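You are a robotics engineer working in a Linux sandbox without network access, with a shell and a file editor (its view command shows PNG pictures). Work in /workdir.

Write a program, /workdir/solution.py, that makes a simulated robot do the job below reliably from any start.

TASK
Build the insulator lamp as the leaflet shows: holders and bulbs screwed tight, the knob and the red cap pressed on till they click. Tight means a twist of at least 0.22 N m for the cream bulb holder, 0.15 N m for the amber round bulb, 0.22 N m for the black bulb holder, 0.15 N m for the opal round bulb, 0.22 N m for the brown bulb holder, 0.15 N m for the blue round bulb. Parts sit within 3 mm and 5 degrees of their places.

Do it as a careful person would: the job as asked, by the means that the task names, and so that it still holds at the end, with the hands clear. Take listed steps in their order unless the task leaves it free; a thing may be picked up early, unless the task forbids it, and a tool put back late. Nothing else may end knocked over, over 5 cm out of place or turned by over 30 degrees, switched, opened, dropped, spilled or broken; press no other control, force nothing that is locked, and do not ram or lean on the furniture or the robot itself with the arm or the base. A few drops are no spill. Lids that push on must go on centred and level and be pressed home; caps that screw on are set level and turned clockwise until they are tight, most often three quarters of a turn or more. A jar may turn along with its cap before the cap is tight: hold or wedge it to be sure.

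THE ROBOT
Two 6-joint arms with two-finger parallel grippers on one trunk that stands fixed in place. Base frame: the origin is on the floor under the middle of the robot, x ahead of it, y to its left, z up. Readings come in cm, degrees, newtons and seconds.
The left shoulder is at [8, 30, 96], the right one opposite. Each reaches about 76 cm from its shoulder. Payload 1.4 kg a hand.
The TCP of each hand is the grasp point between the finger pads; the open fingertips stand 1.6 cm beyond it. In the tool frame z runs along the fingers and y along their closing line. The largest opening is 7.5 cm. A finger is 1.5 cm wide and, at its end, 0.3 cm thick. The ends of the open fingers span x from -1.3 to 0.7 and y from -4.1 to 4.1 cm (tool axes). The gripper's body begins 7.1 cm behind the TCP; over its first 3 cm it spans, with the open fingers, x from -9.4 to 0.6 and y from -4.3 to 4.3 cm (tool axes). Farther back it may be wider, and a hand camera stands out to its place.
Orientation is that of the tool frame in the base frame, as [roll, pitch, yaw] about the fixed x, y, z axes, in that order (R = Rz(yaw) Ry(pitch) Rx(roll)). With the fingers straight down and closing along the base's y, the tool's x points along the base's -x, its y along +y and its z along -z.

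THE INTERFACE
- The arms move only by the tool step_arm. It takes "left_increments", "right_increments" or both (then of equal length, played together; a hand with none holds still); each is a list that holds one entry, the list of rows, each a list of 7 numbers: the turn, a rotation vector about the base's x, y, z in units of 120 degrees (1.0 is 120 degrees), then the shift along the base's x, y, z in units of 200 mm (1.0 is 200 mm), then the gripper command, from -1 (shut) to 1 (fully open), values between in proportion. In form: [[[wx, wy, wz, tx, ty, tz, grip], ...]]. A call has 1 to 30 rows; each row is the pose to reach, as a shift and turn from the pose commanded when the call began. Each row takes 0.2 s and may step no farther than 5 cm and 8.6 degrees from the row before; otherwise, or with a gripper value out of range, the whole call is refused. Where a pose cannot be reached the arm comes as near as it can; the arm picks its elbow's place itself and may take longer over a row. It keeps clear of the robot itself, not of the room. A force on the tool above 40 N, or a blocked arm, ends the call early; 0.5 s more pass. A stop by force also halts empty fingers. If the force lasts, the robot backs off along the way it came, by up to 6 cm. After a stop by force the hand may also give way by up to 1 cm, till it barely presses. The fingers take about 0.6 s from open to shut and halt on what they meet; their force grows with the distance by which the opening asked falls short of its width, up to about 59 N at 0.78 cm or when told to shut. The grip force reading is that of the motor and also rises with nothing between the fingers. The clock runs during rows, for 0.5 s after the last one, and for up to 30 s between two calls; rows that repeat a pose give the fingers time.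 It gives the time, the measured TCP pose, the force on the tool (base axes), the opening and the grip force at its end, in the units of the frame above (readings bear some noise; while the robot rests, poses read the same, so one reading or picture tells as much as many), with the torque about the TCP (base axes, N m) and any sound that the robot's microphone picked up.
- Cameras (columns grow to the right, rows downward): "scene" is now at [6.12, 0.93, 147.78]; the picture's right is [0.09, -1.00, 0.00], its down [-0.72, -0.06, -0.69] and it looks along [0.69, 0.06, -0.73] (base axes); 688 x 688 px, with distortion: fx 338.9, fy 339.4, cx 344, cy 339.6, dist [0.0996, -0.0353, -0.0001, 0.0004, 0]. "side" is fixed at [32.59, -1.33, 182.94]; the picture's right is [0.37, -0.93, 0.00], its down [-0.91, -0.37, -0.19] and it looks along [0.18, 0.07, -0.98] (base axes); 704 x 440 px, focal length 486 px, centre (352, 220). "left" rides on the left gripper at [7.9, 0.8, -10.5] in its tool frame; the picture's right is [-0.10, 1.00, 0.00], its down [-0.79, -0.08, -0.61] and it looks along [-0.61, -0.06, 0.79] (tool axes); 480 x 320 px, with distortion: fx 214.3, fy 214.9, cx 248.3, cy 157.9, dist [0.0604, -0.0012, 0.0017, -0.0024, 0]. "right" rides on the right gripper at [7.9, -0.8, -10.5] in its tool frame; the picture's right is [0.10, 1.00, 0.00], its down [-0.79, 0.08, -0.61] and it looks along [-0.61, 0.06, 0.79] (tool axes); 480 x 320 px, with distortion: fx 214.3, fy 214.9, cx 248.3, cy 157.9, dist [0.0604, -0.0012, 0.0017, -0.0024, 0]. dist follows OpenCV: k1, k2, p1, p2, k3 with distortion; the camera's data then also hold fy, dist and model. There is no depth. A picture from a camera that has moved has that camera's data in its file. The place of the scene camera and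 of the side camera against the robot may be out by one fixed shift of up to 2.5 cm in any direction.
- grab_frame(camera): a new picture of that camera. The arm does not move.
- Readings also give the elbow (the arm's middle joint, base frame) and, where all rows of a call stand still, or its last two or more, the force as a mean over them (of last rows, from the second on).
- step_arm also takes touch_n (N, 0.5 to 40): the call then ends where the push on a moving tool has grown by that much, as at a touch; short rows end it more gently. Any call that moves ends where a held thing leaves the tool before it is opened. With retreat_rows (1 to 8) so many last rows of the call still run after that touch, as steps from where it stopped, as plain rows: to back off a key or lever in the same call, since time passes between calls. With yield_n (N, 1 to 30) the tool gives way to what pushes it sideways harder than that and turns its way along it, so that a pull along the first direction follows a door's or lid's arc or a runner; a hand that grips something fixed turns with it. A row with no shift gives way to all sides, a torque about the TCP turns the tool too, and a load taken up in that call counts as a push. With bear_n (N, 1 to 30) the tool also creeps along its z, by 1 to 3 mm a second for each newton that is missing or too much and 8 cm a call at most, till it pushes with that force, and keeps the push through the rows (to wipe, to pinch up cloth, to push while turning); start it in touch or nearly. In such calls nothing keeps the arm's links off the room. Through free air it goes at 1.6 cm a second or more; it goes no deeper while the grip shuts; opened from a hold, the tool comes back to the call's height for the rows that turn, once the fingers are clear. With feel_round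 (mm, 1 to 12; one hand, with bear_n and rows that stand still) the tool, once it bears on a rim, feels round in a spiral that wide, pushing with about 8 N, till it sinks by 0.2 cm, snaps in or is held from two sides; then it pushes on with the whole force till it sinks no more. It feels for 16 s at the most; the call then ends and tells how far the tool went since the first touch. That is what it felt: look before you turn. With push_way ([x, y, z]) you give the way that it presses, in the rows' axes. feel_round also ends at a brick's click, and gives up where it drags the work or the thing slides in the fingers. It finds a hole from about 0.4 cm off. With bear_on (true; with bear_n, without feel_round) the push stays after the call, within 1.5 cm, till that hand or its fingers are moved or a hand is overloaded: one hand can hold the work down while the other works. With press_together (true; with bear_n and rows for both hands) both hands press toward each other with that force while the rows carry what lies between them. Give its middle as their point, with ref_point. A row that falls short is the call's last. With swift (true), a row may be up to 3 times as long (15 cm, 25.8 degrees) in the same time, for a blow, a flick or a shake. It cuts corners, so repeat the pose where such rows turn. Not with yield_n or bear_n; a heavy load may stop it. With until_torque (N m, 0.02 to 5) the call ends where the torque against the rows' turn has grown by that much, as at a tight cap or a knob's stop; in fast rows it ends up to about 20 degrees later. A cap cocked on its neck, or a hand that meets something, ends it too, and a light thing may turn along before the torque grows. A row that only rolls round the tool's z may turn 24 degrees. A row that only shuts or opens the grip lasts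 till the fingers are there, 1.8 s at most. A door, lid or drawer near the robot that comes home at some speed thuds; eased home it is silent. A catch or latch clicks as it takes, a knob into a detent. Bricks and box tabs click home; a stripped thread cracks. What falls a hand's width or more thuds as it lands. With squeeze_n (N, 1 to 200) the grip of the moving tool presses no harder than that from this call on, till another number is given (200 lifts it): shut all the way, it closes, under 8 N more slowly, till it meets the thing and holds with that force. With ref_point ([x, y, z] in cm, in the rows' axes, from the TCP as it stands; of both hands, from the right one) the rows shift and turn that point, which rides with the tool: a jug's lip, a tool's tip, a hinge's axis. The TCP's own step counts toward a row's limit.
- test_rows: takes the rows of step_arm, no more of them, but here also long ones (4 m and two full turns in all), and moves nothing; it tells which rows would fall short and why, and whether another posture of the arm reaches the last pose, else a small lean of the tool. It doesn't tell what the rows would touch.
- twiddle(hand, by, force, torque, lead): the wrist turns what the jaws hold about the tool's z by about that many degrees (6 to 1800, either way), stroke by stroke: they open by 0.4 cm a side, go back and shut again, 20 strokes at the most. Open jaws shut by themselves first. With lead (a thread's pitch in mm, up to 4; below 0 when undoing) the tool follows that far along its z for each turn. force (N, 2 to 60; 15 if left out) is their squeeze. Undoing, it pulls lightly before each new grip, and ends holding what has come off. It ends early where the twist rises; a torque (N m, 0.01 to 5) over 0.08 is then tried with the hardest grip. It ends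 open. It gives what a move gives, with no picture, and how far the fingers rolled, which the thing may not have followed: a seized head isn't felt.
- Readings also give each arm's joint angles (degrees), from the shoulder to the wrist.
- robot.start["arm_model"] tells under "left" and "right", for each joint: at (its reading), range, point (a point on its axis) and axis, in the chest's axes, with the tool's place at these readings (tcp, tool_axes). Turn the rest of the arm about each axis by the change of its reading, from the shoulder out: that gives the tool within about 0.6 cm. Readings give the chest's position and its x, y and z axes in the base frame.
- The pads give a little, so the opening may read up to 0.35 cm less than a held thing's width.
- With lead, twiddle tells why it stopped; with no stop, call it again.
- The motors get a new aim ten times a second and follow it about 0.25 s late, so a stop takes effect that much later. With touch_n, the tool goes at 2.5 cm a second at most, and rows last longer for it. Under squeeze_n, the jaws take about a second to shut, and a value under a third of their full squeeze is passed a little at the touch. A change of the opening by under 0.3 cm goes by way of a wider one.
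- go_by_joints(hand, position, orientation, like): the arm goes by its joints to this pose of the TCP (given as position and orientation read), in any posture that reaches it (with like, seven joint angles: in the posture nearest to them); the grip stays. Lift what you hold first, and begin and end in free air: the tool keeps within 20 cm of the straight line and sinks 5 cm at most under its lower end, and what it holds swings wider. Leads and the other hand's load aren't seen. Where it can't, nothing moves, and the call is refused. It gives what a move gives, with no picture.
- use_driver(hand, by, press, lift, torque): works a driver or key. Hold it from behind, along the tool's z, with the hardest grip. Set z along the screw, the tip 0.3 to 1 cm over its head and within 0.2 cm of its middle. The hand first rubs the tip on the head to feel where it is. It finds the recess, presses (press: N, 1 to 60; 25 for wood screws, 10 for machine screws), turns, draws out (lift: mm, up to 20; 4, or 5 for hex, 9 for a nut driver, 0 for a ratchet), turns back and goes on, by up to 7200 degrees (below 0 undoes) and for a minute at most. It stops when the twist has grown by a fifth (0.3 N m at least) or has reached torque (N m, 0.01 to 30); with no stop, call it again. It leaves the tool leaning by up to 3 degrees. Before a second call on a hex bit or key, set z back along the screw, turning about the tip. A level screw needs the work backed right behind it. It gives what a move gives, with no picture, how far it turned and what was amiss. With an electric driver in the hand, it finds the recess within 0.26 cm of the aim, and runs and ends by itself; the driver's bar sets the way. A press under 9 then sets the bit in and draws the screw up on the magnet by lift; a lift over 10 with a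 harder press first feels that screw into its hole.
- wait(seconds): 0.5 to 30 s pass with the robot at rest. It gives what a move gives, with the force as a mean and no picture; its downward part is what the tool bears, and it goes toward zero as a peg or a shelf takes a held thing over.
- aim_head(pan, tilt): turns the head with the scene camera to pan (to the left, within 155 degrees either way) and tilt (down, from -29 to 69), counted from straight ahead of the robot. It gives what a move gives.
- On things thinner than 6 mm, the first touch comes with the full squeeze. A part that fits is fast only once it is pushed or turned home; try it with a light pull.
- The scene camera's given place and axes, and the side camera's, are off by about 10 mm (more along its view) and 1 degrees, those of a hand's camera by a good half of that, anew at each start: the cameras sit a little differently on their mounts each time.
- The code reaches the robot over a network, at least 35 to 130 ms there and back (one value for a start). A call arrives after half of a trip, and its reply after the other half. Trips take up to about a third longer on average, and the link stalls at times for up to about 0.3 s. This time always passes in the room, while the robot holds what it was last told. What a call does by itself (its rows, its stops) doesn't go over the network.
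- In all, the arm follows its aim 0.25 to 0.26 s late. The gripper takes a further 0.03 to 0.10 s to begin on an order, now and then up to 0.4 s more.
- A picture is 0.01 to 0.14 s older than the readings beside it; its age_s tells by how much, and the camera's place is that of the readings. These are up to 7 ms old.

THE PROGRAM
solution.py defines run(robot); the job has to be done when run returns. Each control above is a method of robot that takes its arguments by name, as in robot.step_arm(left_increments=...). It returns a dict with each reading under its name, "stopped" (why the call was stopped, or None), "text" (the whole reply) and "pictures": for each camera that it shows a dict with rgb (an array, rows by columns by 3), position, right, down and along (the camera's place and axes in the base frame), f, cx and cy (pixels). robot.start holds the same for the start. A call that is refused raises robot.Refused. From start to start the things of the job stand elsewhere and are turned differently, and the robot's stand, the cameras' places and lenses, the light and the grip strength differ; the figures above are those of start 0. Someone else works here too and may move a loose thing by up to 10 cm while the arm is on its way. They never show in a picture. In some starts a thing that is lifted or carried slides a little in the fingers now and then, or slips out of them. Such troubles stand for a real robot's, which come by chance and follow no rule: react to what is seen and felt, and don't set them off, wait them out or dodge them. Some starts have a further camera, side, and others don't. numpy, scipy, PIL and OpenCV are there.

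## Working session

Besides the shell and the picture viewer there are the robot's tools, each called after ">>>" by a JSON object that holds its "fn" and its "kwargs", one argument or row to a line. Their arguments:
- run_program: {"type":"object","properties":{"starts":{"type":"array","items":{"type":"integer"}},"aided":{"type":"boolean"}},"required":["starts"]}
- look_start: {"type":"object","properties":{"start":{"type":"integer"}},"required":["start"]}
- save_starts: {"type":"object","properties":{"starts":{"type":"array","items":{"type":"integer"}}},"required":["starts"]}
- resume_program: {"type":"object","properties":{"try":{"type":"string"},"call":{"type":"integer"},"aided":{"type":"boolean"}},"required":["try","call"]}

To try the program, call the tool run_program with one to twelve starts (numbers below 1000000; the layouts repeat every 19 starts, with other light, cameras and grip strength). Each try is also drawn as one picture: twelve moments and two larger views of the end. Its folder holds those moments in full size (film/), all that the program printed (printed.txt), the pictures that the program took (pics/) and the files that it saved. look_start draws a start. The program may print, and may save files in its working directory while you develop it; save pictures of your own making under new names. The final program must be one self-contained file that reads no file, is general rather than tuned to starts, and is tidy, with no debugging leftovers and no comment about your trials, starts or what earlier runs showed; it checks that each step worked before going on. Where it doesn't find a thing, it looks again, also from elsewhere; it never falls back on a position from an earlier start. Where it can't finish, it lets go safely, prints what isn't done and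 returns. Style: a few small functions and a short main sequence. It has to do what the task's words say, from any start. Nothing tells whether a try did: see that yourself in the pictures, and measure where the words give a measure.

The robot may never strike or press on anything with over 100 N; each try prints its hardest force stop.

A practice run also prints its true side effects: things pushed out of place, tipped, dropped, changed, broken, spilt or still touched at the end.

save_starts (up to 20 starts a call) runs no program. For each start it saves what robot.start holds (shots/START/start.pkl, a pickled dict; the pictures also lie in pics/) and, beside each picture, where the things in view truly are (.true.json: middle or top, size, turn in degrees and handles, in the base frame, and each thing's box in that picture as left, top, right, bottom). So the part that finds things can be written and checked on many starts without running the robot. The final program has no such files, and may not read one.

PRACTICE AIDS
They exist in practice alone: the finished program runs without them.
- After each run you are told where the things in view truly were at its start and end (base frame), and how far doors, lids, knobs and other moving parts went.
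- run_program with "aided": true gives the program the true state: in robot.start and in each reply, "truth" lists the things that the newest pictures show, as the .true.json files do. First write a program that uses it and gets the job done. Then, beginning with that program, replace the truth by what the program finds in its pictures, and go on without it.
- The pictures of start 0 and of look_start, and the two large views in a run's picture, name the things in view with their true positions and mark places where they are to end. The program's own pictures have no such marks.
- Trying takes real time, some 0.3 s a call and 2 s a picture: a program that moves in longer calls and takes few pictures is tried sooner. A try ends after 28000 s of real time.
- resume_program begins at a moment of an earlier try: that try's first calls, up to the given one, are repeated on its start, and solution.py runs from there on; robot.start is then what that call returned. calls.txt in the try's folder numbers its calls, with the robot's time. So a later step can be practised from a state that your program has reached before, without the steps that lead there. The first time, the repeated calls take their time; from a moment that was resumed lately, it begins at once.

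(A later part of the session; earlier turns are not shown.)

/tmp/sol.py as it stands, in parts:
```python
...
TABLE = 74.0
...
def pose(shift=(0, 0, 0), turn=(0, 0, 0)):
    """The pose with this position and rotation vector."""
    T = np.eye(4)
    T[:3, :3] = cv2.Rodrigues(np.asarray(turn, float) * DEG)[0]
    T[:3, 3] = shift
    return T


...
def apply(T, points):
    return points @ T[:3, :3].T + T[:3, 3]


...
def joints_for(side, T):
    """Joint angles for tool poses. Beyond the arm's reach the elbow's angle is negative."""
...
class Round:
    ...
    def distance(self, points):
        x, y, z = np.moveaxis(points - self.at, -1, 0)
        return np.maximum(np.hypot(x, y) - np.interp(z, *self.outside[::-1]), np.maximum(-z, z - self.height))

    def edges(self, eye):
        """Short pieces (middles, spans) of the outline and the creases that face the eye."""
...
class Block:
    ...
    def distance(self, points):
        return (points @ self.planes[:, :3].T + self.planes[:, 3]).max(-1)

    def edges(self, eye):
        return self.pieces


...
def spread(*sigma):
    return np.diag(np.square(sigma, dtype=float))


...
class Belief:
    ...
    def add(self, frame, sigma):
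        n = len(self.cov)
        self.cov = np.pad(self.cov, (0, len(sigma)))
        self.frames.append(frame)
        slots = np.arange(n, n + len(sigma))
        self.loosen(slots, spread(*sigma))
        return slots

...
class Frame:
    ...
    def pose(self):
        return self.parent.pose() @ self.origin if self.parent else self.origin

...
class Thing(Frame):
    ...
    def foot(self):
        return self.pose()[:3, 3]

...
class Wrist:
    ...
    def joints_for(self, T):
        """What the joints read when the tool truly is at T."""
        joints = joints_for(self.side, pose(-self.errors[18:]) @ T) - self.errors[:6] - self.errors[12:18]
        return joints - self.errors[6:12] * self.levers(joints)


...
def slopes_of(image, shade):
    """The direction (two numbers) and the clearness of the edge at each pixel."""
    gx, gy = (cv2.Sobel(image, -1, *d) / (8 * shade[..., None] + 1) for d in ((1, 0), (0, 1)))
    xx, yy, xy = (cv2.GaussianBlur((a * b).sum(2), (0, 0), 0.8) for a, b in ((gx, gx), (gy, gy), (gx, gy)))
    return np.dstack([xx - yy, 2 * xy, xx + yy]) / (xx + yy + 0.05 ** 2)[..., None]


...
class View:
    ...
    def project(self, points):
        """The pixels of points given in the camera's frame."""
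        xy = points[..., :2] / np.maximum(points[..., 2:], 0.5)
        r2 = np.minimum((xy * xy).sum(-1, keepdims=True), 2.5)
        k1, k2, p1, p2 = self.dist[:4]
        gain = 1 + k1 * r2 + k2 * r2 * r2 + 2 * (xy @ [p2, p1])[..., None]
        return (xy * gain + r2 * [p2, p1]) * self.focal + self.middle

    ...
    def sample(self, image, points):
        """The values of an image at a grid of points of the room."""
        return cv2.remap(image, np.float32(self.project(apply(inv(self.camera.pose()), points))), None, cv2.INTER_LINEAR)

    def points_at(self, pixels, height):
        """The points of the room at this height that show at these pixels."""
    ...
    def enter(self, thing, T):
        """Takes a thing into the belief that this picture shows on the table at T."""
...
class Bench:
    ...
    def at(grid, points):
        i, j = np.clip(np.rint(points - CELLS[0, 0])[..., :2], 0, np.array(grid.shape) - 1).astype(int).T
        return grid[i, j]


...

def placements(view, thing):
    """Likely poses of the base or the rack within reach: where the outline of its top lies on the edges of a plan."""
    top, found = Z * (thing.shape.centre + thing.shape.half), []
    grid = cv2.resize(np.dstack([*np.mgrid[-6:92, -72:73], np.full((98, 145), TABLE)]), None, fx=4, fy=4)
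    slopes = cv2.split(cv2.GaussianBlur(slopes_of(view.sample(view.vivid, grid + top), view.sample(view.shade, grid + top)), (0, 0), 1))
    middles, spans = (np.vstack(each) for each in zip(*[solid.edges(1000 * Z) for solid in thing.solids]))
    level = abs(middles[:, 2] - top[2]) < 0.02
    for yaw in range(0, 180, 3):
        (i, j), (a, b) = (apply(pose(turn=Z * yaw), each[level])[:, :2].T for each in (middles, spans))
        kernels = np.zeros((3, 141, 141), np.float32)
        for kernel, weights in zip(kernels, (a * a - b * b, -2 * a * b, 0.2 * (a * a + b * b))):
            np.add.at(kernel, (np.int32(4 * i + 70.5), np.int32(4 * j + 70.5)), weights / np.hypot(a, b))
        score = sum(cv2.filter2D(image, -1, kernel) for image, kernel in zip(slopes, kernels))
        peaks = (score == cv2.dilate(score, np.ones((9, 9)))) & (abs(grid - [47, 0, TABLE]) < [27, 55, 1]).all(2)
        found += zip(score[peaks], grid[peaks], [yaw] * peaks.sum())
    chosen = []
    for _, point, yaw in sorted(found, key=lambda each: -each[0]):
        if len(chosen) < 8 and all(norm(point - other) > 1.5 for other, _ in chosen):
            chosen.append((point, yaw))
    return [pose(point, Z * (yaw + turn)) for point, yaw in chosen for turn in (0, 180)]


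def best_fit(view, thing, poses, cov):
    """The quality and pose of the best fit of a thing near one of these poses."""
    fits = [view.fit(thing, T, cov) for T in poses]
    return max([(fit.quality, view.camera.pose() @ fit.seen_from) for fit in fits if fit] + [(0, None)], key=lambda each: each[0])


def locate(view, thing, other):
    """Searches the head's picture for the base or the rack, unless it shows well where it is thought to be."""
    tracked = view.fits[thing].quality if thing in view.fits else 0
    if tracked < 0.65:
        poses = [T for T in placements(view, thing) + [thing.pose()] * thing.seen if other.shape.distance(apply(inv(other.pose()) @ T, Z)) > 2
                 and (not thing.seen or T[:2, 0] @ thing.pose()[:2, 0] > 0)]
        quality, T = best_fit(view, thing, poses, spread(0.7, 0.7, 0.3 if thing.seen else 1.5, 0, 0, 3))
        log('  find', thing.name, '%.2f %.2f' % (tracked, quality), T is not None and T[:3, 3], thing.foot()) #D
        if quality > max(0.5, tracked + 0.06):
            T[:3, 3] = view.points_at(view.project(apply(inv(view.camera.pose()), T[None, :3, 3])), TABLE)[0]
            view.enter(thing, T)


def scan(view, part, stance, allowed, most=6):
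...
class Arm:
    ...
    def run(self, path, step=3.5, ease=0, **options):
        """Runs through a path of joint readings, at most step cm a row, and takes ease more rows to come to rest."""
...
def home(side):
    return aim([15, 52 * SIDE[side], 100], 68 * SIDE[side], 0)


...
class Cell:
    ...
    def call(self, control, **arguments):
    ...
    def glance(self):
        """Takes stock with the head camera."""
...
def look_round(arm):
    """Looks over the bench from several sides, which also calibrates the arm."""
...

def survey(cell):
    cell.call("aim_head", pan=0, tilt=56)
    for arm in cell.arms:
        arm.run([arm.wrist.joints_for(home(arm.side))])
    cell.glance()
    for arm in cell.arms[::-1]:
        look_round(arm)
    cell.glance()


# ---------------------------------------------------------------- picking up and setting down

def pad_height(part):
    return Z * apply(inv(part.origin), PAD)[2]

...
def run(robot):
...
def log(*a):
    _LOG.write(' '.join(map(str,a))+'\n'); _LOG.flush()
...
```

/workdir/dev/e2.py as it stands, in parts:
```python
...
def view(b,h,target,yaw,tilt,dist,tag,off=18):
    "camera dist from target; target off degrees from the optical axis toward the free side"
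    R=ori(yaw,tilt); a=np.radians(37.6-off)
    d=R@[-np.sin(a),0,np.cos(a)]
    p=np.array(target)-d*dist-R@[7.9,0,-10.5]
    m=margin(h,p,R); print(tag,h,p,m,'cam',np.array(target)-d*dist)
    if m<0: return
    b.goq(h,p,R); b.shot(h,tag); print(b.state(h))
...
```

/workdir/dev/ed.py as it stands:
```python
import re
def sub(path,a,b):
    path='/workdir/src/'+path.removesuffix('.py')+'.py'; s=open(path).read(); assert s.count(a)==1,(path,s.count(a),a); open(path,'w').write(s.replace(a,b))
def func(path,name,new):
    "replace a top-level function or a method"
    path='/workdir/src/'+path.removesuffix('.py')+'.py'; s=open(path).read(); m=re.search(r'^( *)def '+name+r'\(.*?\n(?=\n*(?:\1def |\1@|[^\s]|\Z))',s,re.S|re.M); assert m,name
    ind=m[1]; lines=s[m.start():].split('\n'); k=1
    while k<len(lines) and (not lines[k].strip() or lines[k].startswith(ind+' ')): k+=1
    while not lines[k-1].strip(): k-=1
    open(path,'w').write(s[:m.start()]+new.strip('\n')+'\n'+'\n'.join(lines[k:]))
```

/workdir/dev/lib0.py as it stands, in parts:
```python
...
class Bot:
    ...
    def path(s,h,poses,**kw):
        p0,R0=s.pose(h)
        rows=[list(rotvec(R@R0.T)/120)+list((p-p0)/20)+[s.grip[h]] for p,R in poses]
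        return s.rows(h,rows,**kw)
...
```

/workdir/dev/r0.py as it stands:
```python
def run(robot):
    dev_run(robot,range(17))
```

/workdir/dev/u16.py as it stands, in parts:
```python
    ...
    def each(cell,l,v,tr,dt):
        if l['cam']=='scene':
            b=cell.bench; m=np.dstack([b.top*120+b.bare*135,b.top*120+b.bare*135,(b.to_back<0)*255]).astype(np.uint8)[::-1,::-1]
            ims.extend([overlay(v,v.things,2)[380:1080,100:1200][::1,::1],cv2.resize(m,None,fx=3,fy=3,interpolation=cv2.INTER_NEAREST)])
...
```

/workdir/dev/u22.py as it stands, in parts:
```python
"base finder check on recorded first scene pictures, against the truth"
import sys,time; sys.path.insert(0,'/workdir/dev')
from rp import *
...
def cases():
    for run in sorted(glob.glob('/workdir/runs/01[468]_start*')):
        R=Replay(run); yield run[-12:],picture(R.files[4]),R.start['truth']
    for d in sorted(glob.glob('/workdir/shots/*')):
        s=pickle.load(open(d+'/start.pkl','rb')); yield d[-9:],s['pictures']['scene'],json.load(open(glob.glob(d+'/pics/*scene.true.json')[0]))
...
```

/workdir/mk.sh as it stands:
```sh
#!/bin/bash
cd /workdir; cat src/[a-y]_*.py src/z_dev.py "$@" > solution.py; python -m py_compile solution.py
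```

```bash
cd /workdir; cp -r src src_021; cat > /tmp/e.py <<'EOF'
import sys; sys.path.insert(0,'/workdir/dev')
from ed import *
func('c_find','placements','''
def placements(view, thing):
    """Likely poses of the base or the rack within reach: where the outline of its top lies on edges that end with it."""
    top, found = Z * (thing.shape.centre + thing.shape.half), []
    grid = cv2.resize(np.dstack([*np.mgrid[-6:92, -72:73], np.full((98, 145), TABLE)]), None, fx=4, fy=4)
    slopes = cv2.split(cv2.GaussianBlur(slopes_of(view.sample(view.vivid, grid + top), view.sample(view.shade, grid + top)), (0, 0), 1))
    middles, spans = (np.vstack(each) for each in zip(*[solid.edges(1000 * Z) for solid in thing.solids]))
    level = abs(middles[:, 2] - top[2]) < 0.02

    def summed(image, points, weights):
        kernel = np.zeros((141, 141), np.float32)
        np.add.at(kernel, tuple(np.int32(4 * points[:, :2].T + 70.5)), weights)
        return cv2.filter2D(image, -1, kernel)

    for yaw in range(0, 180, 3):
        points, along, line = (apply(pose(turn=Z * yaw), each) for each in (middles[level], spans[level], np.outer(range(-17, 18), Y)))
        a, b, _ = along.T
        score = sum(summed(image, points, weights / np.hypot(a, b))
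                    for image, weights in zip(slopes, (a * a - b * b, -2 * a * b, 0.2 * (a * a + b * b))))
        score -= summed(score, line, 0.8 / len(line))
        peaks = (score == cv2.dilate(score, np.ones((9, 9)))) & (abs(grid - [47, 0, TABLE]) < [27, 55, 1]).all(2)
        found += zip(score[peaks], grid[peaks], [yaw] * peaks.sum())
    chosen = []
    for _, point, yaw in sorted(found, key=lambda each: -each[0]):
        if len(chosen) < 16 and all(norm(point - other) > 1.5 for other, _ in chosen):
            chosen.append((point, yaw))
    return [pose(point, Z * (yaw + turn)) for point, yaw in chosen for turn in (0, 180)]
''')
func('c_find','locate','''
def locate(view, thing, other):
    """Searches the head's picture for the base or the rack, unless it shows well where it is thought to be."""
    tracked = view.fits[thing].quality if thing in view.fits else 0
    if tracked < 0.65:
        poses = [T for T in placements(view, thing) + [thing.pose()] * thing.seen if other.shape.distance(apply(inv(other.pose()) @ T, Z)) > 2
                 and (not thing.seen or T[:2, 0] @ thing.pose()[:2, 0] > 0)]
        quality, T = best_fit(view, thing, poses, spread(0.7, 0.7, 0.3 if thing.seen else 1.5, 0, 0, 3))
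        log('  find', thing.name, '%.2f %.2f' % (tracked, quality), T is not None and T[:3, 3], thing.foot()) #D
        if quality > max(0.5, tracked + 0.06) and (quality > 0.6 or norm(T[:3, 3] - thing.foot()) < 15):
            T[:3, 3] = view.points_at(view.project(apply(inv(view.camera.pose()), T[None, :3, 3])), TABLE)[0]
            view.enter(thing, T)
''')
func('g_cell','survey','''
def survey(cell):
    for arm in cell.arms:
        arm.run([arm.wrist.joints_for(home(arm.side))])
    for pan, tilt in ((0, 56), (12, 52), (-12, 60), (0, 48)):
        cell.call("aim_head", pan=pan, tilt=tilt)
        cell.head = None
        cell.glance()
        if cell.base.seen:
            break
    for arm in cell.arms[::-1]:
        look_round(arm)
    cell.glance()
''')
EOF
python /tmp/e.py; ./mk.sh dev/r0.py; cp solution.py /tmp/sol.py
sed -i "s#glob.glob('/workdir/runs/01\[468\]_start\*')#glob.glob('/workdir/runs/01[468]_start*')+glob.glob('/workdir/runs/02[01]_start*')#; s#for d in sorted(glob.glob('/workdir/shots/\*')):#for d in []:#" dev/u22.py
(python dev/u22.py /tmp/sol.py 0 > /tmp/o0 2>&1 & python dev/u22.py /tmp/sol.py 1 > /tmp/o1 2>&1; wait); cat /tmp/o0 /tmp/o1 | sort
```

```text
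/014_start29 0.82 0.75 then 0.83 err [-0.13  0.97] 1 rack [  0. -32.] 9.7s
/014_start30 0.86 0.76 then 0.87 err [-1.24 -1.27] -0 rack [ -0. -29.] 9.8s
/014_start31 0.84 0.68 then 0.83 err [-0.1  -1.27] -1 rack [ -3. -29.] 9.4s
/014_start32 0.85 0.70 then 0.85 err [0.77 1.25] 0 rack [ -0. -29.] 9.9s
/014_start33 0.86 0.72 then 0.87 err [ 0.43 -1.22] -1 rack [ -2. -29.] 9.2s
/014_start34 0.86 0.70 then 0.85 err [-1.16 -1.3 ] -1 rack [ -9. -28.] 9.2s
/014_start35 0.85 0.68 then 0.86 err [1.74 0.35] -1 rack [ -1. -21.] 9.9s
/014_start36 0.85 0.79 then 0.85 err [-0.47  0.32] -0 rack [ -6. -33.] 10.5s
/014_start37 0.87 0.75 then 0.87 err [-0.26  0.24] -0 rack [-2. 28.] 11.3s
/014_start38 0.78 0.72 then 0.80 err [0.49 0.51] -1 rack [ -0. -29.] 10.3s
/016_start39 0.84 0.74 then 0.86 err [-0.23  1.12] 0 rack [ 6. 28.] 10.1s
/016_start40 0.84 0.76 then 0.85 err [0.36 1.35] 1 rack [ -1. -30.] 10.4s
/016_start41 0.85 0.74 then 0.86 err [-0.65  0.49] -1 rack [ -0. -29.] 10.4s
/016_start42 0.87 0.72 then 0.87 err [-0.17  0.13] -0 rack [  4. -30.] 9.9s
/016_start43 0.85 0.74 then 0.86 err [-1.15  0.11] -0 rack [  1. -30.] 8.8s
/016_start44 0.79 0.78 then 0.84 err [1.99 0.31] 0 rack [  3. -30.] 8.2s
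/016_start45 0.86 0.68 then 0.87 err [2.  1.9] 1 rack [  4. -29.] 9.1s
/016_start46 0.84 0.74 then 0.85 err [-0.62 -1.33] -0 rack [ -0. -29.] 8.7s
/016_start49 0.86 0.72 then 0.86 err [-0.16 -0.78] -0 rack [ -0. -29.] 8.5s
/016_start50 0.86 0.69 then 0.86 err [-0.76  0.95] 0 rack [ -3. -29.] 7.9s
/016_start51 0.83 0.72 then 0.83 err [0.24 0.08] 0 rack [ -0. -29.] 9.8s
/016_start57 0.81 0.72 then 0.83 err [ 1.99 -1.18] -0 rack [ -0. -29.] 9.1s
018_start133 0.76 0.67 then 0.78 err [ 0.95 -1.99] -0 rack [ -0. -29.] 8.2s
018_start134 0.80 0.72 then 0.86 err [-0.19  0.11] 1 rack [ 6. 28.] 6.7s
018_start138 0.84 0.63 then 0.86 err [ 1.44 -0.45] -0 rack [  1. -30.] 8.6s
018_start139 0.80 0.75 then 0.81 err [-0.41  0.34] 1 rack [  3. -30.] 8.6s
018_start141 0.86 0.80 then 0.88 err [1.46 0.06] 0 rack [ -0. -29.] 7.7s
018_start142 0.85 0.77 then 0.86 err [ 1.77 -0.04] -1 rack [ -0. -29.] 8.5s
018_start143 0.78 0.77 then 0.81 err [-0.87 -0.06] -0 rack [  0. -32.] 7.2s
018_start144 0.82 0.77 then 0.86 err [-0.75  2.01] 1 rack [ -0. -29.] 6.4s
018_start145 0.84 0.74 then 0.85 err [1.67 0.34] 1 rack [ -3. -29.] 9.4s
018_start146 0.85 0.76 then 0.86 err [0.42 0.71] -0 rack [ -0. -29.] 8.3s
018_start148 0.87 0.73 then 0.87 err [-0.   -0.44] 0 rack [ -9. -29.] 9.0s
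018_start151 0.84 0.75 then 0.85 err [1.37 0.79] -0 rack [-2. 28.] 8.6s
020_start141 0.85 0.78 then 0.88 err [1.47 0.05] 0 rack [ -0. -29.] 8.9s
020_start143 0.77 0.77 then 0.81 err [-0.81  0.01] -0 rack [  0. -32.] 8.4s
021_start141 0.85 0.79 then 0.87 err [1.55 0.13] 0 rack [ -0. -29.] 9.1s
021_start143 0.77 0.77 then 0.81 err [-0.8   0.01] -0 rack [  0. -32.] 8.9s
```

```bash
cd /workdir; cat > /tmp/e.py <<'EOF'
import sys; sys.path.insert(0,'/workdir/dev')
from ed import *
func('c_find','locate','''
def locate(view, thing, other):
    """Searches the head's picture for the base or the rack, unless it shows well where it is thought to be."""
    def near(T):
        return norm((T - thing.pose())[:3, 3]) < 15

    tracked = view.fits[thing].quality if thing in view.fits else 0
    if tracked < 0.65:
        poses = [T for T in placements(view, thing) + [thing.pose()] * thing.seen
                 if other.shape.distance(apply(inv(other.pose()) @ T, Z)) > 2 and not (near(T) and T[:2, 0] @ thing.pose()[:2, 0] < 0)]
        quality, T = best_fit(view, thing, poses, spread(0.7, 0.7, 0.3 if thing.seen else 1.5, 0, 0, 3))
        log('  find', thing.name, '%.2f %.2f' % (tracked, quality), T is not None and T[:3, 3], thing.foot()) #D
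        if quality > tracked + 0.06 and quality > (0.5 if near(T) else 0.58):
            T[:3, 3] = view.points_at(view.project(apply(inv(view.camera.pose()), T[None, :3, 3])), TABLE)[0]
            view.enter(thing, T)
''')
EOF
python /tmp/e.py; ./mk.sh dev/r0.py; cat dev/fake.py | head -60; time timeout 560 python dev/fake.py 24 17 2>&1 | tail -15
```

```text
"kinematic stand-in with oracle perception: catches crashes before a real try"
import sys,os,pickle,json,glob,numpy as np,time
os.makedirs('/tmp/fk',exist_ok=True); os.chdir('/tmp/fk')
ns={'__name__':'sol'}; exec(compile(open('/workdir/solution.py').read(),'solution.py','exec'),ns)
from scipy.spatial.transform import Rotation
G=type('G',(),{'__getattr__':lambda s,k:ns[k]})(); CELL=[]; ORACLE=[]
_init=G.Cell.__init__
def init(s,r): CELL.append(s); _init(s,r)
G.Cell.__init__=init
_fit,_merit=G.View.fit,G.merit
def fit(s,thing,T,cov):
    if not ORACLE: return _fit(s,thing,T,cov)
    return G.Fit(np.linalg.inv(s.camera.pose())@T,np.zeros((6,6)),np.zeros(6),.8,.9,np.full((30,2),100.))
G.View.fit=fit; ns['merit']=lambda v,n,f:.8 if ORACLE else _merit(v,n,f); ns['snap']=lambda *a:0
class Fake:
    class Refused(Exception): pass
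    def __init__(s,st):
        s.start,s.L=pickle.load(open(f'/workdir/runs/010_start{st}/log.pkl','rb')); s.r=dict(s.start); s.turn=0
        s.T={h:G.pose(s.r[h+'_position'],Rotation.from_euler('xyz',s.r[h+'_orientation'],degrees=True).as_rotvec(degrees=True)) for h in ('left','right')}
        s.M={h:np.linalg.inv(s.T[h])@G.camera_pose(s.start['pictures'][h]) for h in s.T}
    def step_arm(s,**kw):
        r=dict(s.r); r['text']=''; r['stopped']=None; caller=[f.name for f in G.traceback.extract_stack()]
        for arm in CELL[0].arms:
            h=arm.side
            if h+'_increments' in kw:
                rows=np.array(kw[h+'_increments'][0]); assert len(rows)<=30; prev=s.T[h]; json.dumps(kw)
                for w in rows:
                    T=G.pose((0,0,0),w[:3]*120)@s.T[h]; T[:3,3]=s.T[h][:3,3]+w[3:6]*20
                    assert np.linalg.norm((T-prev)[:3,3])<=5 and np.linalg.norm(G.rotvec(T@np.linalg.inv(prev)))<=8.6 and abs(w[6])<=1; prev=T
                if 'press_home' in caller or 'holds_fast' in caller: T=s.T[h]; r['heard']='snap'
                if 'until_torque' in kw:
                    s.turn+=1
                    if s.turn%5 in(4,0): T=s.T[h]; r['stopped']='the torque grew'
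                s.T[h]=T; r[h+'_position']=T[:3,3].tolist(); r[h+'_orientation']=Rotation.from_matrix(T[:3,:3]).as_euler('xyz',degrees=True).tolist(); r['clock']+=.2*len(rows)+.5
                near=min(CELL[0].parts,key=lambda p:np.linalg.norm(G.apply(p.pose(),p.shape.centre)-arm.pose()[:3,3]))
                r[h+'_width']=(w[6]+1)*3.75 or (0.9 if 'shift_base' in caller else 2*(arm.held or near).shape.radius)
        s.r=r; return r
    def wait(s,**kw): return s.step_arm()
    aim_head=test_rows=wait
    def grab_frame(s,camera):
        p=dict(s.L[0]['pic'])
        if camera in s.T:
            ORACLE[:]=[1]; p=dict(s.L[1]['pic']); C=s.T[camera]@s.M[camera]; p.update(position=C[:3,3],right=C[:3,0],down=C[:3,1],along=C[:3,2],rgb=p['rgb']*0+100)
        return dict(pictures={camera:p})
t=time.time(); G.dev_run(Fake(int(sys.argv[1])),range(int(sys.argv[2]))); print('real',time.time()-t)
real 109.87227654457092
real	1m50.520s
user	1m41.738s
sys	0m1.270s
```

```bash
cd /workdir; cat src/d_arm.py src/e_plan.py
```

```text
# ---------------------------------------------------------------- arms

SQUEEZE = 48
# Each joint's N m for a degree that it is sent beyond its place, and how far that may be before it counts as blocked.
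STIFFNESS = np.array([80, 80, 80, 10, 10, 10]) * DEG
MOST_LEAD = 9


class Arm:
    """One arm with its gripper and camera. Poses given to it are true poses of the tool."""

    def __init__(self, cell, side):
        self.cell, self.side = cell, side
        self.wrist = Wrist(cell.belief, side, self.read_pose())
        self.mount = inv(self.read_pose()) @ camera_pose(cell.reply["pictures"][side])
        self.camera = Camera(cell.belief, self.mount, [0.5] * 6, self.wrist)
        self.fingers = [Frame(cell.belief, pose(), parent=self.wrist, solids=[finger(sign)]) for sign in (1, -1)]
        self.opening, self.held, self.strain, self.shunned = 7.5, None, np.zeros(6), []
        self.refresh()

    def reading(self, name):
        return np.array(self.cell.reply[f"{self.side}_{name}"])

    def read_pose(self):
        return pose(self.reading("position"), Rotation.from_euler("xyz", self.reading("orientation") * DEG).as_rotvec() / DEG)

    def refresh(self):
        self.wrist.read(self.read_pose())
        for frame, sign in zip(self.fingers, (1, -1)):
            frame.origin = pose(Y * sign * self.reading("width") / 2)

    def pose(self):
        return self.wrist.pose()

    def way_to(self, read):
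        """The turn and shift from the present reading to another."""
        now = self.wrist.reading
        return np.r_[rotvec(read @ inv(now)), (read - now)[:3, 3]]

    def send(self, reads, firm=False, **options):
        """Steps through poses as the arm reads them; tells whether it stopped at a torque that was asked for.

        What the tool has fallen short since the strain was last cleared is made up, unless the poses are firm.
        """
        for first in range(0, len(reads), 26):
            ways = [self.way_to(T) - firm * self.strain for T in reads[first:first + 26]]
            lead_in = np.linspace(0, ways[0], int(max(norm(ways[0][:3]) / 8, norm(ways[0][3:]) / 4.5)) + 1, endpoint=False)[1:]
            rows = [[*(way / np.repeat([120, 20], 3)).tolist(), self.opening / 3.75 - 1] for way in [*lead_in, *ways]]
            stopped = self.cell.call("step_arm", **{f"{self.side}_increments": [rows]}, **options)
            self.strain = np.zeros(6) if stopped else (not firm) * self.strain + self.way_to(reads[first + len(ways) - 1])
            if self.held and self.reading("width") < self.held.shape.radius:
                part, self.held = self.held, None
                part.lose()
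                raise Trouble(f"the {part.name} slipped out of the fingers")
            if stopped and "torque grew" not in stopped:
                raise Trouble(stopped)
            if stopped:
                return True
        return False

    def run(self, path, step=3.5, ease=0, **options):
        """Runs through a path of joint readings, at most step cm a row, and takes ease more rows to come to rest."""
        path = np.vstack([self.wrist.joints] + [eased(joints) for joints in path])
        fine = np.vstack([np.linspace(a, b, int(abs(b - a).max() / 2) + 1, endpoint=False) for a, b in zip(path, path[1:])] + [path[-1]])
        tools = [chain(self.side, joints)[-1] for joints in fine]
        cost = np.cumsum([0] + [max(norm((B - A)[:3, 3]) / step, norm(rotvec(B @ inv(A))) / min(7, 4 * step)) + 1e-6
                                for A, B in zip(tools, tools[1:])])
        marks = np.r_[np.linspace(0, cost[-1], int(cost[-1]) + 2)[1:], [cost[-1]] * ease]
        if ease:
            marks = np.convolve(marks, np.ones(ease) / ease)[:len(marks)]
        rows = np.transpose([np.interp(marks, cost, angles) for angles in fine.T])
        return self.send([chain(self.side, joints)[-1] for joints in rows], **options)

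    def follow(self, *poses, step=2):
        """Moves on straight lines through these poses."""
        poses = [self.pose(), *poses]
        fine = [between(A, B, share) for A, B in zip(poses, poses[1:])
                for share in np.linspace(0, 1, int(norm((B - A)[:3, 3]) / 1.5) + 2)[1:]]
        self.run([self.wrist.joints_for(T) for T in fine], step, ease=1)

    def settle(self, target, within, tries=2):
        """Takes up what the soft joints have left of a move; tells what is left then, in units of the tolerances."""
        for again in range(tries, -1, -1):
            miss = norm((target - self.pose())[:3, 3] / within)
            if miss < 1 or not again:
                return miss
            self.follow(target)

    def give(self, force, point):
        """How far the joints must be sent beyond their place for a point on the tool to push with this force."""
        frames = self.wrist.frames
        return np.array([np.cross(point - F[:3, 3], force) @ F[:3, :3] @ axis / 100 for F, (_, axis) in zip(frames, LINKS)]) / STIFFNESS

    def relax(self, keep=0.0):
        """Takes the command back to where the tool is, so that it stops pushing."""
        now, (turn, shift) = self.wrist.reading, self.strain.reshape(2, 3)
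        shares = np.linspace(1, keep, int(norm(self.strain) / 1.5) + 2)[1:]
        self.send([pose(shift * share) @ turned(now, now[:3, 3], turn * share) for share in shares], firm=True)
        self.strain[:] = 0

    def jaws(self, opening):
        self.opening = float(np.clip(opening, 0, 7.5))
        self.send([self.wrist.reading], squeeze_n=SQUEEZE)
        return self.reading("width")

    def look(self):
        """Takes a picture once the arm is at rest, and corrects the belief by the fingers and by all that stands still."""
        cell = self.cell
        for patience in (3, 2, 1, 0):
            saved, before = cell.belief.save(), self.pose()
            picture = cell.robot.grab_frame(camera=self.side)["pictures"][self.side]
            self.wrist.read(camera_pose(picture) @ inv(self.mount))
            if patience and norm((self.pose() - before)[:3, 3]) > 0.13:
                log('  moving', (self.pose() - before)[:3, 3]) #D
                continue
            view = View(picture, self.camera, cell.things() + self.fingers, last_row=250)
            if not self.held:
                for frame in self.fingers:
                    view.track(frame, least=0.7)
            agreement = view.track_all([thing for thing in cell.things() if thing is not self.held])
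            if agreement > 0.52 or patience < 2:
                break
            log('  unclear %.2f #%d' % (agreement, cell.robot.n), len(view.fits)) #D
            cell.belief.restore(saved)
            cell.call("wait", seconds=0.6)
        view.balance(CELLS[cell.bench.bare])
        return view


# ---------------------------------------------------------------- room for the hands

def cloud(corners, spacing):
    """Points on all lines between the corners of a solid."""
    corners = np.array(corners, float)
    points = np.vstack([np.linspace(a, b, int(norm(a - b) / spacing) + 2) for a in corners for b in corners])
    return points[np.unique(np.rint(points / spacing), axis=0, return_index=True)[1]]


def balls(points, radius):
    return np.c_[points, np.full(len(points), radius)]


FINGER = balls(np.vstack([FINGER_CORNERS, cloud(FINGER_CORNERS, 1.0)]), 0)
PALM = np.vstack([
    balls(cloud([(x, y, z) for x in (-8.6, -0.2) for y in (-3.7, 3.7) for z in (-7.9, -9.5)], 1.7), 1.0),
    balls([(-4.4, 0, -12), (-4.4, 0, -16)], 4.2),
    balls([(2.5, 0, -11), (5.5, 0, -11.5), (8.4, -0.8, -11.2), (8.4, 0.8, -11.2)], 1.7)])
OWN_BODY = [0, 0, 1, 0, 16.5, 41, 2, 88.5]
SIGHT = np.linspace((7.9, 0, -10.5), (1.8, 0, -1.8), 6)
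BERTH = {"bulb": 0.7, "holder": 0.3}


def hand_balls(opening):
    one = FINGER + [0, opening / 2, 0, 0]
    return np.vstack([one, one * [1, -1, 1, 1], PALM])


def footprint(T, solid, berth=0.0):
    """An upright rounded box round a solid at T: x, y, its heading's cosine and sine, half sizes, rounding and top."""
    centre, axis = apply(T, solid.centre), T[:3, 2]
    if isinstance(solid, Block):
        return [*centre[:2], *T[:2, 0], *solid.half[:2], 0, centre[2] + solid.half[2]]
    lean = norm(axis[:2])
    return [*centre[:2], *unit(axis[:2] + 1e-6), lean * solid.height / 2, 0, solid.radius + berth,
            centre[2] + abs(axis[2]) * solid.height / 2 + lean * solid.radius + berth / 2]


class Room:
    """The things that an arm has to keep clear of, now or once some steps are built."""

    def __init__(self, cell, *leave_out, built=()):
        boxes = [OWN_BODY] + [footprint(seat_of(cell, step), SHAPES[kind_of(step.name)]) for step in built]
        for thing in [cell.base, cell.rack] + cell.parts:
            berth = BERTH.get(thing.kind, 0) if thing.stands() and not thing.parent else 0
            boxes += [footprint(thing.pose(), solid, berth) for solid in thing.solids if thing not in leave_out]
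        self.boxes, self.bench = np.array(boxes), cell.bench

    def gaps(self, spheres):
        """The least gap between these spheres and each thing, the table and what leans at its back."""
        x, y, z, radius = spheres.T
        boxes = self.boxes[self.boxes[:, 7] > (z - radius).min() - 3]
        cx, cy, c, s, a, b, rounding, top = boxes.T[..., None]
        along, across = abs((x - cx) * c + (y - cy) * s) - a, abs((y - cy) * c - (x - cx) * s) - b
        aside = np.hypot(np.maximum(along, 0), np.maximum(across, 0)) + np.minimum(np.maximum(along, across), 0) - rounding
        back = np.maximum(self.bench.at(self.bench.to_back, spheres[:, :3]) + 0.25 * np.maximum(z - TABLE - 8, 0), z - TABLE - 30)
        return np.r_[(np.maximum(aside, z - top) - radius).min(1), (z - radius).min() - TABLE, (back - radius).min()]

    def arm_gaps(self, arm, tool, joints, hand):
        """The gaps round an arm with the spheres hand on its tool."""
        heading, upper, elbow = joints[:3] * DEG
        lengths = np.linspace(0, FOREARM, 6)
        out, up = (UPPER_ARM * f(upper) + lengths * f(upper + elbow) for f in (np.sin, np.cos))
        forearm = shoulder(arm.side) + np.c_[np.outer(out + 2, [np.cos(heading), np.sin(heading)]), up]
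        return self.gaps(np.vstack([np.c_[apply(tool, hand[:, :3]), hand[:, 3]], balls(forearm, 4.2)]))

    def costs(self, arm, tools, opening, lift, only_least=False):
        """How awkward it is to come down to each of these poses; infinite if it is out of reach or touches something."""
        joints = arm.wrist.joints_for(np.array([tools, raised(tools, lift)]))
        stretch = 2.5 * np.exp((LOWEST[2] - np.maximum(joints[..., 2].min(0), 0)) / 14)
        joints[1, :, 2] += 10
        spare, slant = np.minimum(joints - LOWEST, HIGHEST - joints).min(axis=(0, 2)), abs(tools[:, 2, 1])
        strain = 3 * np.exp(-np.maximum(spare, 0) / 6) + stretch + norm(joints[0, :, 4:], axis=1) / 200 + 2 * slant
        for T in arm.shunned:
            strain += 3 * np.exp(-np.square(norm((tools - T)[:, :3] @ [0, 0, -12, 1], axis=1) / 6))
        costs, hand = np.full(len(tools), np.inf), hand_balls(opening)
        for k in sorted(np.nonzero((spare > 1) & (slant < 0.5))[0], key=strain.__getitem__):
            if only_least and strain[k] > costs.min() - 0.05:
                break
            gaps = self.arm_gaps(arm, raised(tools[k], 0.5), joints[0, k], hand)
            if gaps.min() > 0.3:
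                blind = self.gaps(balls(apply(raised(tools[k], lift - 4), SIGHT), 0.4)).min() < 0
                costs[k] = strain[k] + 4 * np.exp(-np.square(gaps / 0.9)).sum() + 2 * blind
        return costs


def travel(arm, target):
    """Takes the arm to a pose, over all that is in the way; the other arm makes room first."""
    if arm.cell.busy not in (None, arm):
        park(arm.cell.busy)
    arm.cell.busy = arm
    room, hand = Room(arm.cell, arm.held), hand_balls(max(arm.opening, arm.reading("width")))
    if arm.held:
        rim = Round.SPOKES[::6] * arm.held.shape.radius
        hand = np.vstack([hand, balls(apply(arm.held.origin, np.vstack([rim, rim + Z * arm.held.shape.height, [0, 0, 0]])), 0)])

    def gap(path):
        return min(room.arm_gaps(arm, arm.wrist.frames_for(joints)[-1], joints, hand).min()
                   for a, b in zip(path, path[1:]) for joints in np.linspace(a, b, int(abs(b - a).max() / 2.5) + 2))

    def via(T, height, inward):
        way = (shoulder(arm.side) - T[:3, 3]) * [1, 1, 0]
        shift = unit(way) * np.clip(norm(way) - 32, 0, inward) + Z * max(height - T[2, 3], 0)
        return np.clip(eased(arm.wrist.joints_for(pose(shift) @ T)), LOWEST, HIGHEST)

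    start, end = arm.wrist.joints, arm.wrist.joints_for(target)
    wanted = min(2.5, 0.8 * gap([start, start]), 0.8 * gap([end, end]))
    best = -np.inf, None
    for height, inward in [(0, 0), (12, 0), (16, 0), (20, 0), (16, 8), (24, 0), (22, 8), (29, 0), (28, 8), (34, 5), (34, 15)]:
        path = [start, via(arm.pose(), TABLE + height, inward), via(target, TABLE + height, inward), end]
        best = max(best, (min(gap(path), gap(path[1:3]) - (height > 0)), path), key=lambda each: each[0])
        if best[0] >= wanted:
            break
    if best[0] < wanted: log('  tight travel %.1f of %.1f' % (best[0], wanted)) #D
    arm.run(best[1][1:], ease=4)


def home(side):
    return aim([15, 52 * SIDE[side], 100], 68 * SIDE[side], 0)


def park(arm):
    travel(arm, home(arm.side))
    arm.cell.busy = None


# ---------------------------------------------------------------- choosing holds

# Heights above a part's foot at which the pads may take it, the better one first.
HOLDS = {"cup": [0.95], "insulator": [1.0, 2.8], "sleeve": [1.5, 2.4], "collar": [0.95], "holder": [2.6, 4.3],
         "bulb": [4.7, 5.6], "knob": [1.1], "cap": [1.0], "rod": [3.5, 6.5, 8.5]}
SCREWED = {"holder": 1620, "bulb": 860}
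PRESSED = ("cap", "knob")
PAD = np.array([0.2, 0, 1.0])
HOVER = 6
SPINS = np.array([pose(turn=-Z * angle) for angle in range(0, 360, 5)])
Hold = namedtuple("Hold", "cost arm grip")


def grips(kind, tilts=range(-130, 230, 5), usual=30):
    """Poses of the tool against a part, each with what it costs to depart from the usual one."""
    return [(aim(Z * height, 0, tilt) @ pose(-PAD), abs(tilt - usual) / 60 + np.clip(tilt - 40, 0, 40) / 20 / height + 0.4 * k)
            for k, height in enumerate(HOLDS[kind]) for tilt in tilts]


def opening_for(part, play=0.6):
    return 2 * (part.shape.radius + play)


def best_hold(room, arm, opening, at, grip, lift=HOVER, sweep=0):
    """The best way round for a grip on something that is at a pose and is to be turned clockwise by sweep."""
    tools = at @ SPINS @ grip
    if tools[:, 2, 2].min() > -0.1 or (tools[:, 2, :3] @ PALM[:, :3].T + tools[:, 2, 3:] - PALM[:, 3]).min(1).max() < TABLE - 0.2:
        return Hold(np.inf, arm, grip)
    costs = room.costs(arm, tools, opening, lift, only_least=not sweep)
    costs = np.mean([np.roll(costs, -k) for k in range(sweep // 5 + 1)], axis=0)
    return Hold(costs.min(), arm, SPINS[costs.argmin()] @ grip)


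def seat_of(cell, step):
    return cell.base.pose() @ pose(PEGS[step.peg].at + Z * step.seat)


def entry_of(step):
    """How far above its seat a part meets its peg."""
    return 2.8 if kind_of(step.name) == "bulb" else PEGS[step.peg].height - step.seat


def seat_hold(room, arm, part, step, grip):
    return best_hold(room, arm, opening_for(part), seat_of(arm.cell, step), grip, entry_of(step) + 3, 40 * (part.kind in SCREWED))


def free_spots(cell, origin, margin, most):
    """Poses on the bare table with room all round, the nearest to origin first."""
    bench = cell.bench
    spots = CELLS[::2, ::2][bench.distance_to(~bench.bare)[::2, ::2] > margin]
    chosen = []
    for spot in spots[np.argsort(norm(spots - origin, axis=1))]:
        if len(chosen) < most and spot[0] > 26 and all(norm(spot - other) > 5 for other in chosen):
            if cell.free(spot, margin) and SLAB.distance(apply(inv(cell.site), spot + 2 * Z)) > margin:
                chosen.append(spot)
    return [pose(spot) for spot in chosen]


def sockets(cell):
    """The poses of bulbs that stand in the rack."""
    return [cell.rack.pose() @ pose(hole.at + 0.5 * Z) for hole in HOLES if cell.rack.seen]


def upright_rests(cell, part):
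    """Where a part can be stood for a while: a bulb in the rack, all others on the table within reach of both hands."""
    if part.kind == "bulb":
        return sockets(cell)
    return free_spots(cell, [32, 0, TABLE], 4, 8) + [spot for side in SIDE for spot in free_spots(cell, shoulder(side) + 28 * X, 4, 2)]


def lying_rests(cell, part):
    return [spot @ stance for side in SIDE for spot in free_spots(cell, shoulder(side) + 32 * X, 6, 2) for stance in lying(part.kind, 45)]


class Ways:
    """All ways of holding a part, with either arm, and what each of them costs at a place."""

    def __init__(self, cell, part, room):
        self.cell, self.part, self.room = cell, part, room
        self.ways = [(arm, grip) for arm in cell.arms for grip, _ in grips(part.kind)]
        self.extra = np.array([extra for _ in cell.arms for _, extra in grips(part.kind)])

    def hold(self, k, at):
        arm, grip = self.ways[k]
        return best_hold(self.room, arm, opening_for(self.part), at, grip)

    def costs_at(self, at):
        return np.array([self.hold(k, at).cost for k in range(len(self.ways))])

    def costs_on(self, step):
        return np.array([seat_hold(self.room, arm, self.part, step, grip).cost for arm, grip in self.ways]) + self.extra


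def plan_fetch(cell, step, part, by_way_of_table=False):
    """The cost and the hold for picking a part up, and where it must be put down to change hands or grips, if at all."""
    ways = Ways(cell, part, Room(cell, part))
    fetch, place = ways.costs_at(part.pose()) + ways.extra / 3, ways.costs_on(step)
    onward, rests = place + 1000 * by_way_of_table, [None] * len(place)
    for rest in upright_rests(cell, part) + ([] if part.stands() else lying_rests(cell, part)):
        if (fetch + onward).min() > fetch.min() + place.min() + (3.5 if rest[2, 2] > 0.9 else 12):
            there = ways.costs_at(rest)
            leaning = np.minimum(np.roll(there, 3), np.roll(there, -3)) + (3 if rest[2, 2] > 0.9 and part.kind != "bulb" else np.inf)
            via = np.minimum(there, leaning) + 2 + (there + np.minimum(onward, place)).min()
            rests = [rest if new < old else kept for new, old, kept in zip(via, onward, rests)]
            onward = np.minimum(onward, via)
    k = (fetch + onward).argmin()
    return (fetch + onward)[k], ways.hold(k, part.pose()), rests[k]


def cost_later(cell, part, *leave_out):
    """What it will cost to pick a part up when its turn has come and the steps before are built."""
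    turn = STEPS.index(LAST_STEP[part.name])
    gone = [other for other in cell.parts if STEPS.index(LAST_STEP[other.name]) < turn or other.parent]
    return Ways(cell, part, Room(cell, part, *gone, *leave_out, built=STEPS[:turn])).costs_at(part.pose()).min()


def plan_shift(cell, part):
    """The shift of the base over bare table that best makes room for a part, and what fetching that part then costs."""
    origin, best = cell.base.origin, (None, np.inf)
    loose = Room(cell, cell.base, *[each for each in cell.parts if each.parent])
    rim = balls(apply(origin, SLAB.pieces[0] * [1, 1, 0]), 0)
    wanted = np.minimum(loose.gaps(rim) - 0.2, 1.5)
    for shift in np.vstack([length * Round.SPOKES[10:39:2] for length in (4, 7)]):
        if all((loose.gaps(rim + [*shift * share, 0]) > wanted).all() for share in (0.3, 0.6, 1)):
            cell.base.origin = pose(shift) @ origin
            cost = Ways(cell, part, Room(cell, part)).costs_at(part.pose()).min() + norm(shift) / 5 - shift[0] / 10
            best = min(best, (shift, cost), key=lambda each: each[1])
    cell.base.origin = origin
    return best


def plan_stroke(cell, part):
    """The hold from which a part on its peg can be turned far and safely, and that angle."""
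    room, best = Room(cell, part), (np.inf, None, 0)
    for arm in cell.arms:
        for grip, extra in grips(part.kind, range(10, 81, 10)):
            costs = room.costs(arm, part.pose() @ SPINS @ grip, opening_for(part), HOVER)
            for sweep in range(30, 151, 10):
                window = np.array([np.roll(costs, -k) for k in range(sweep // 5 + 1)])
                totals = window.mean(0) + 0.3 * window.max(0) + 250 / sweep + extra / 2 + 0.2 * (arm is not cell.busy)
                if totals.min() < best[0]:
                    best = totals.min(), Hold(totals.min(), arm, SPINS[totals.argmin()] @ grip), sweep
    return best[1:]
```

```bash
cd /workdir; grep -c TROUBLE /tmp/fk/dbg.txt; grep "TROUBLE\|FAILED\|END" /tmp/fk/dbg.txt | head; cp solution.py runs/sol022.py
```

```text
0
END 881.5000000000047 real 110
```

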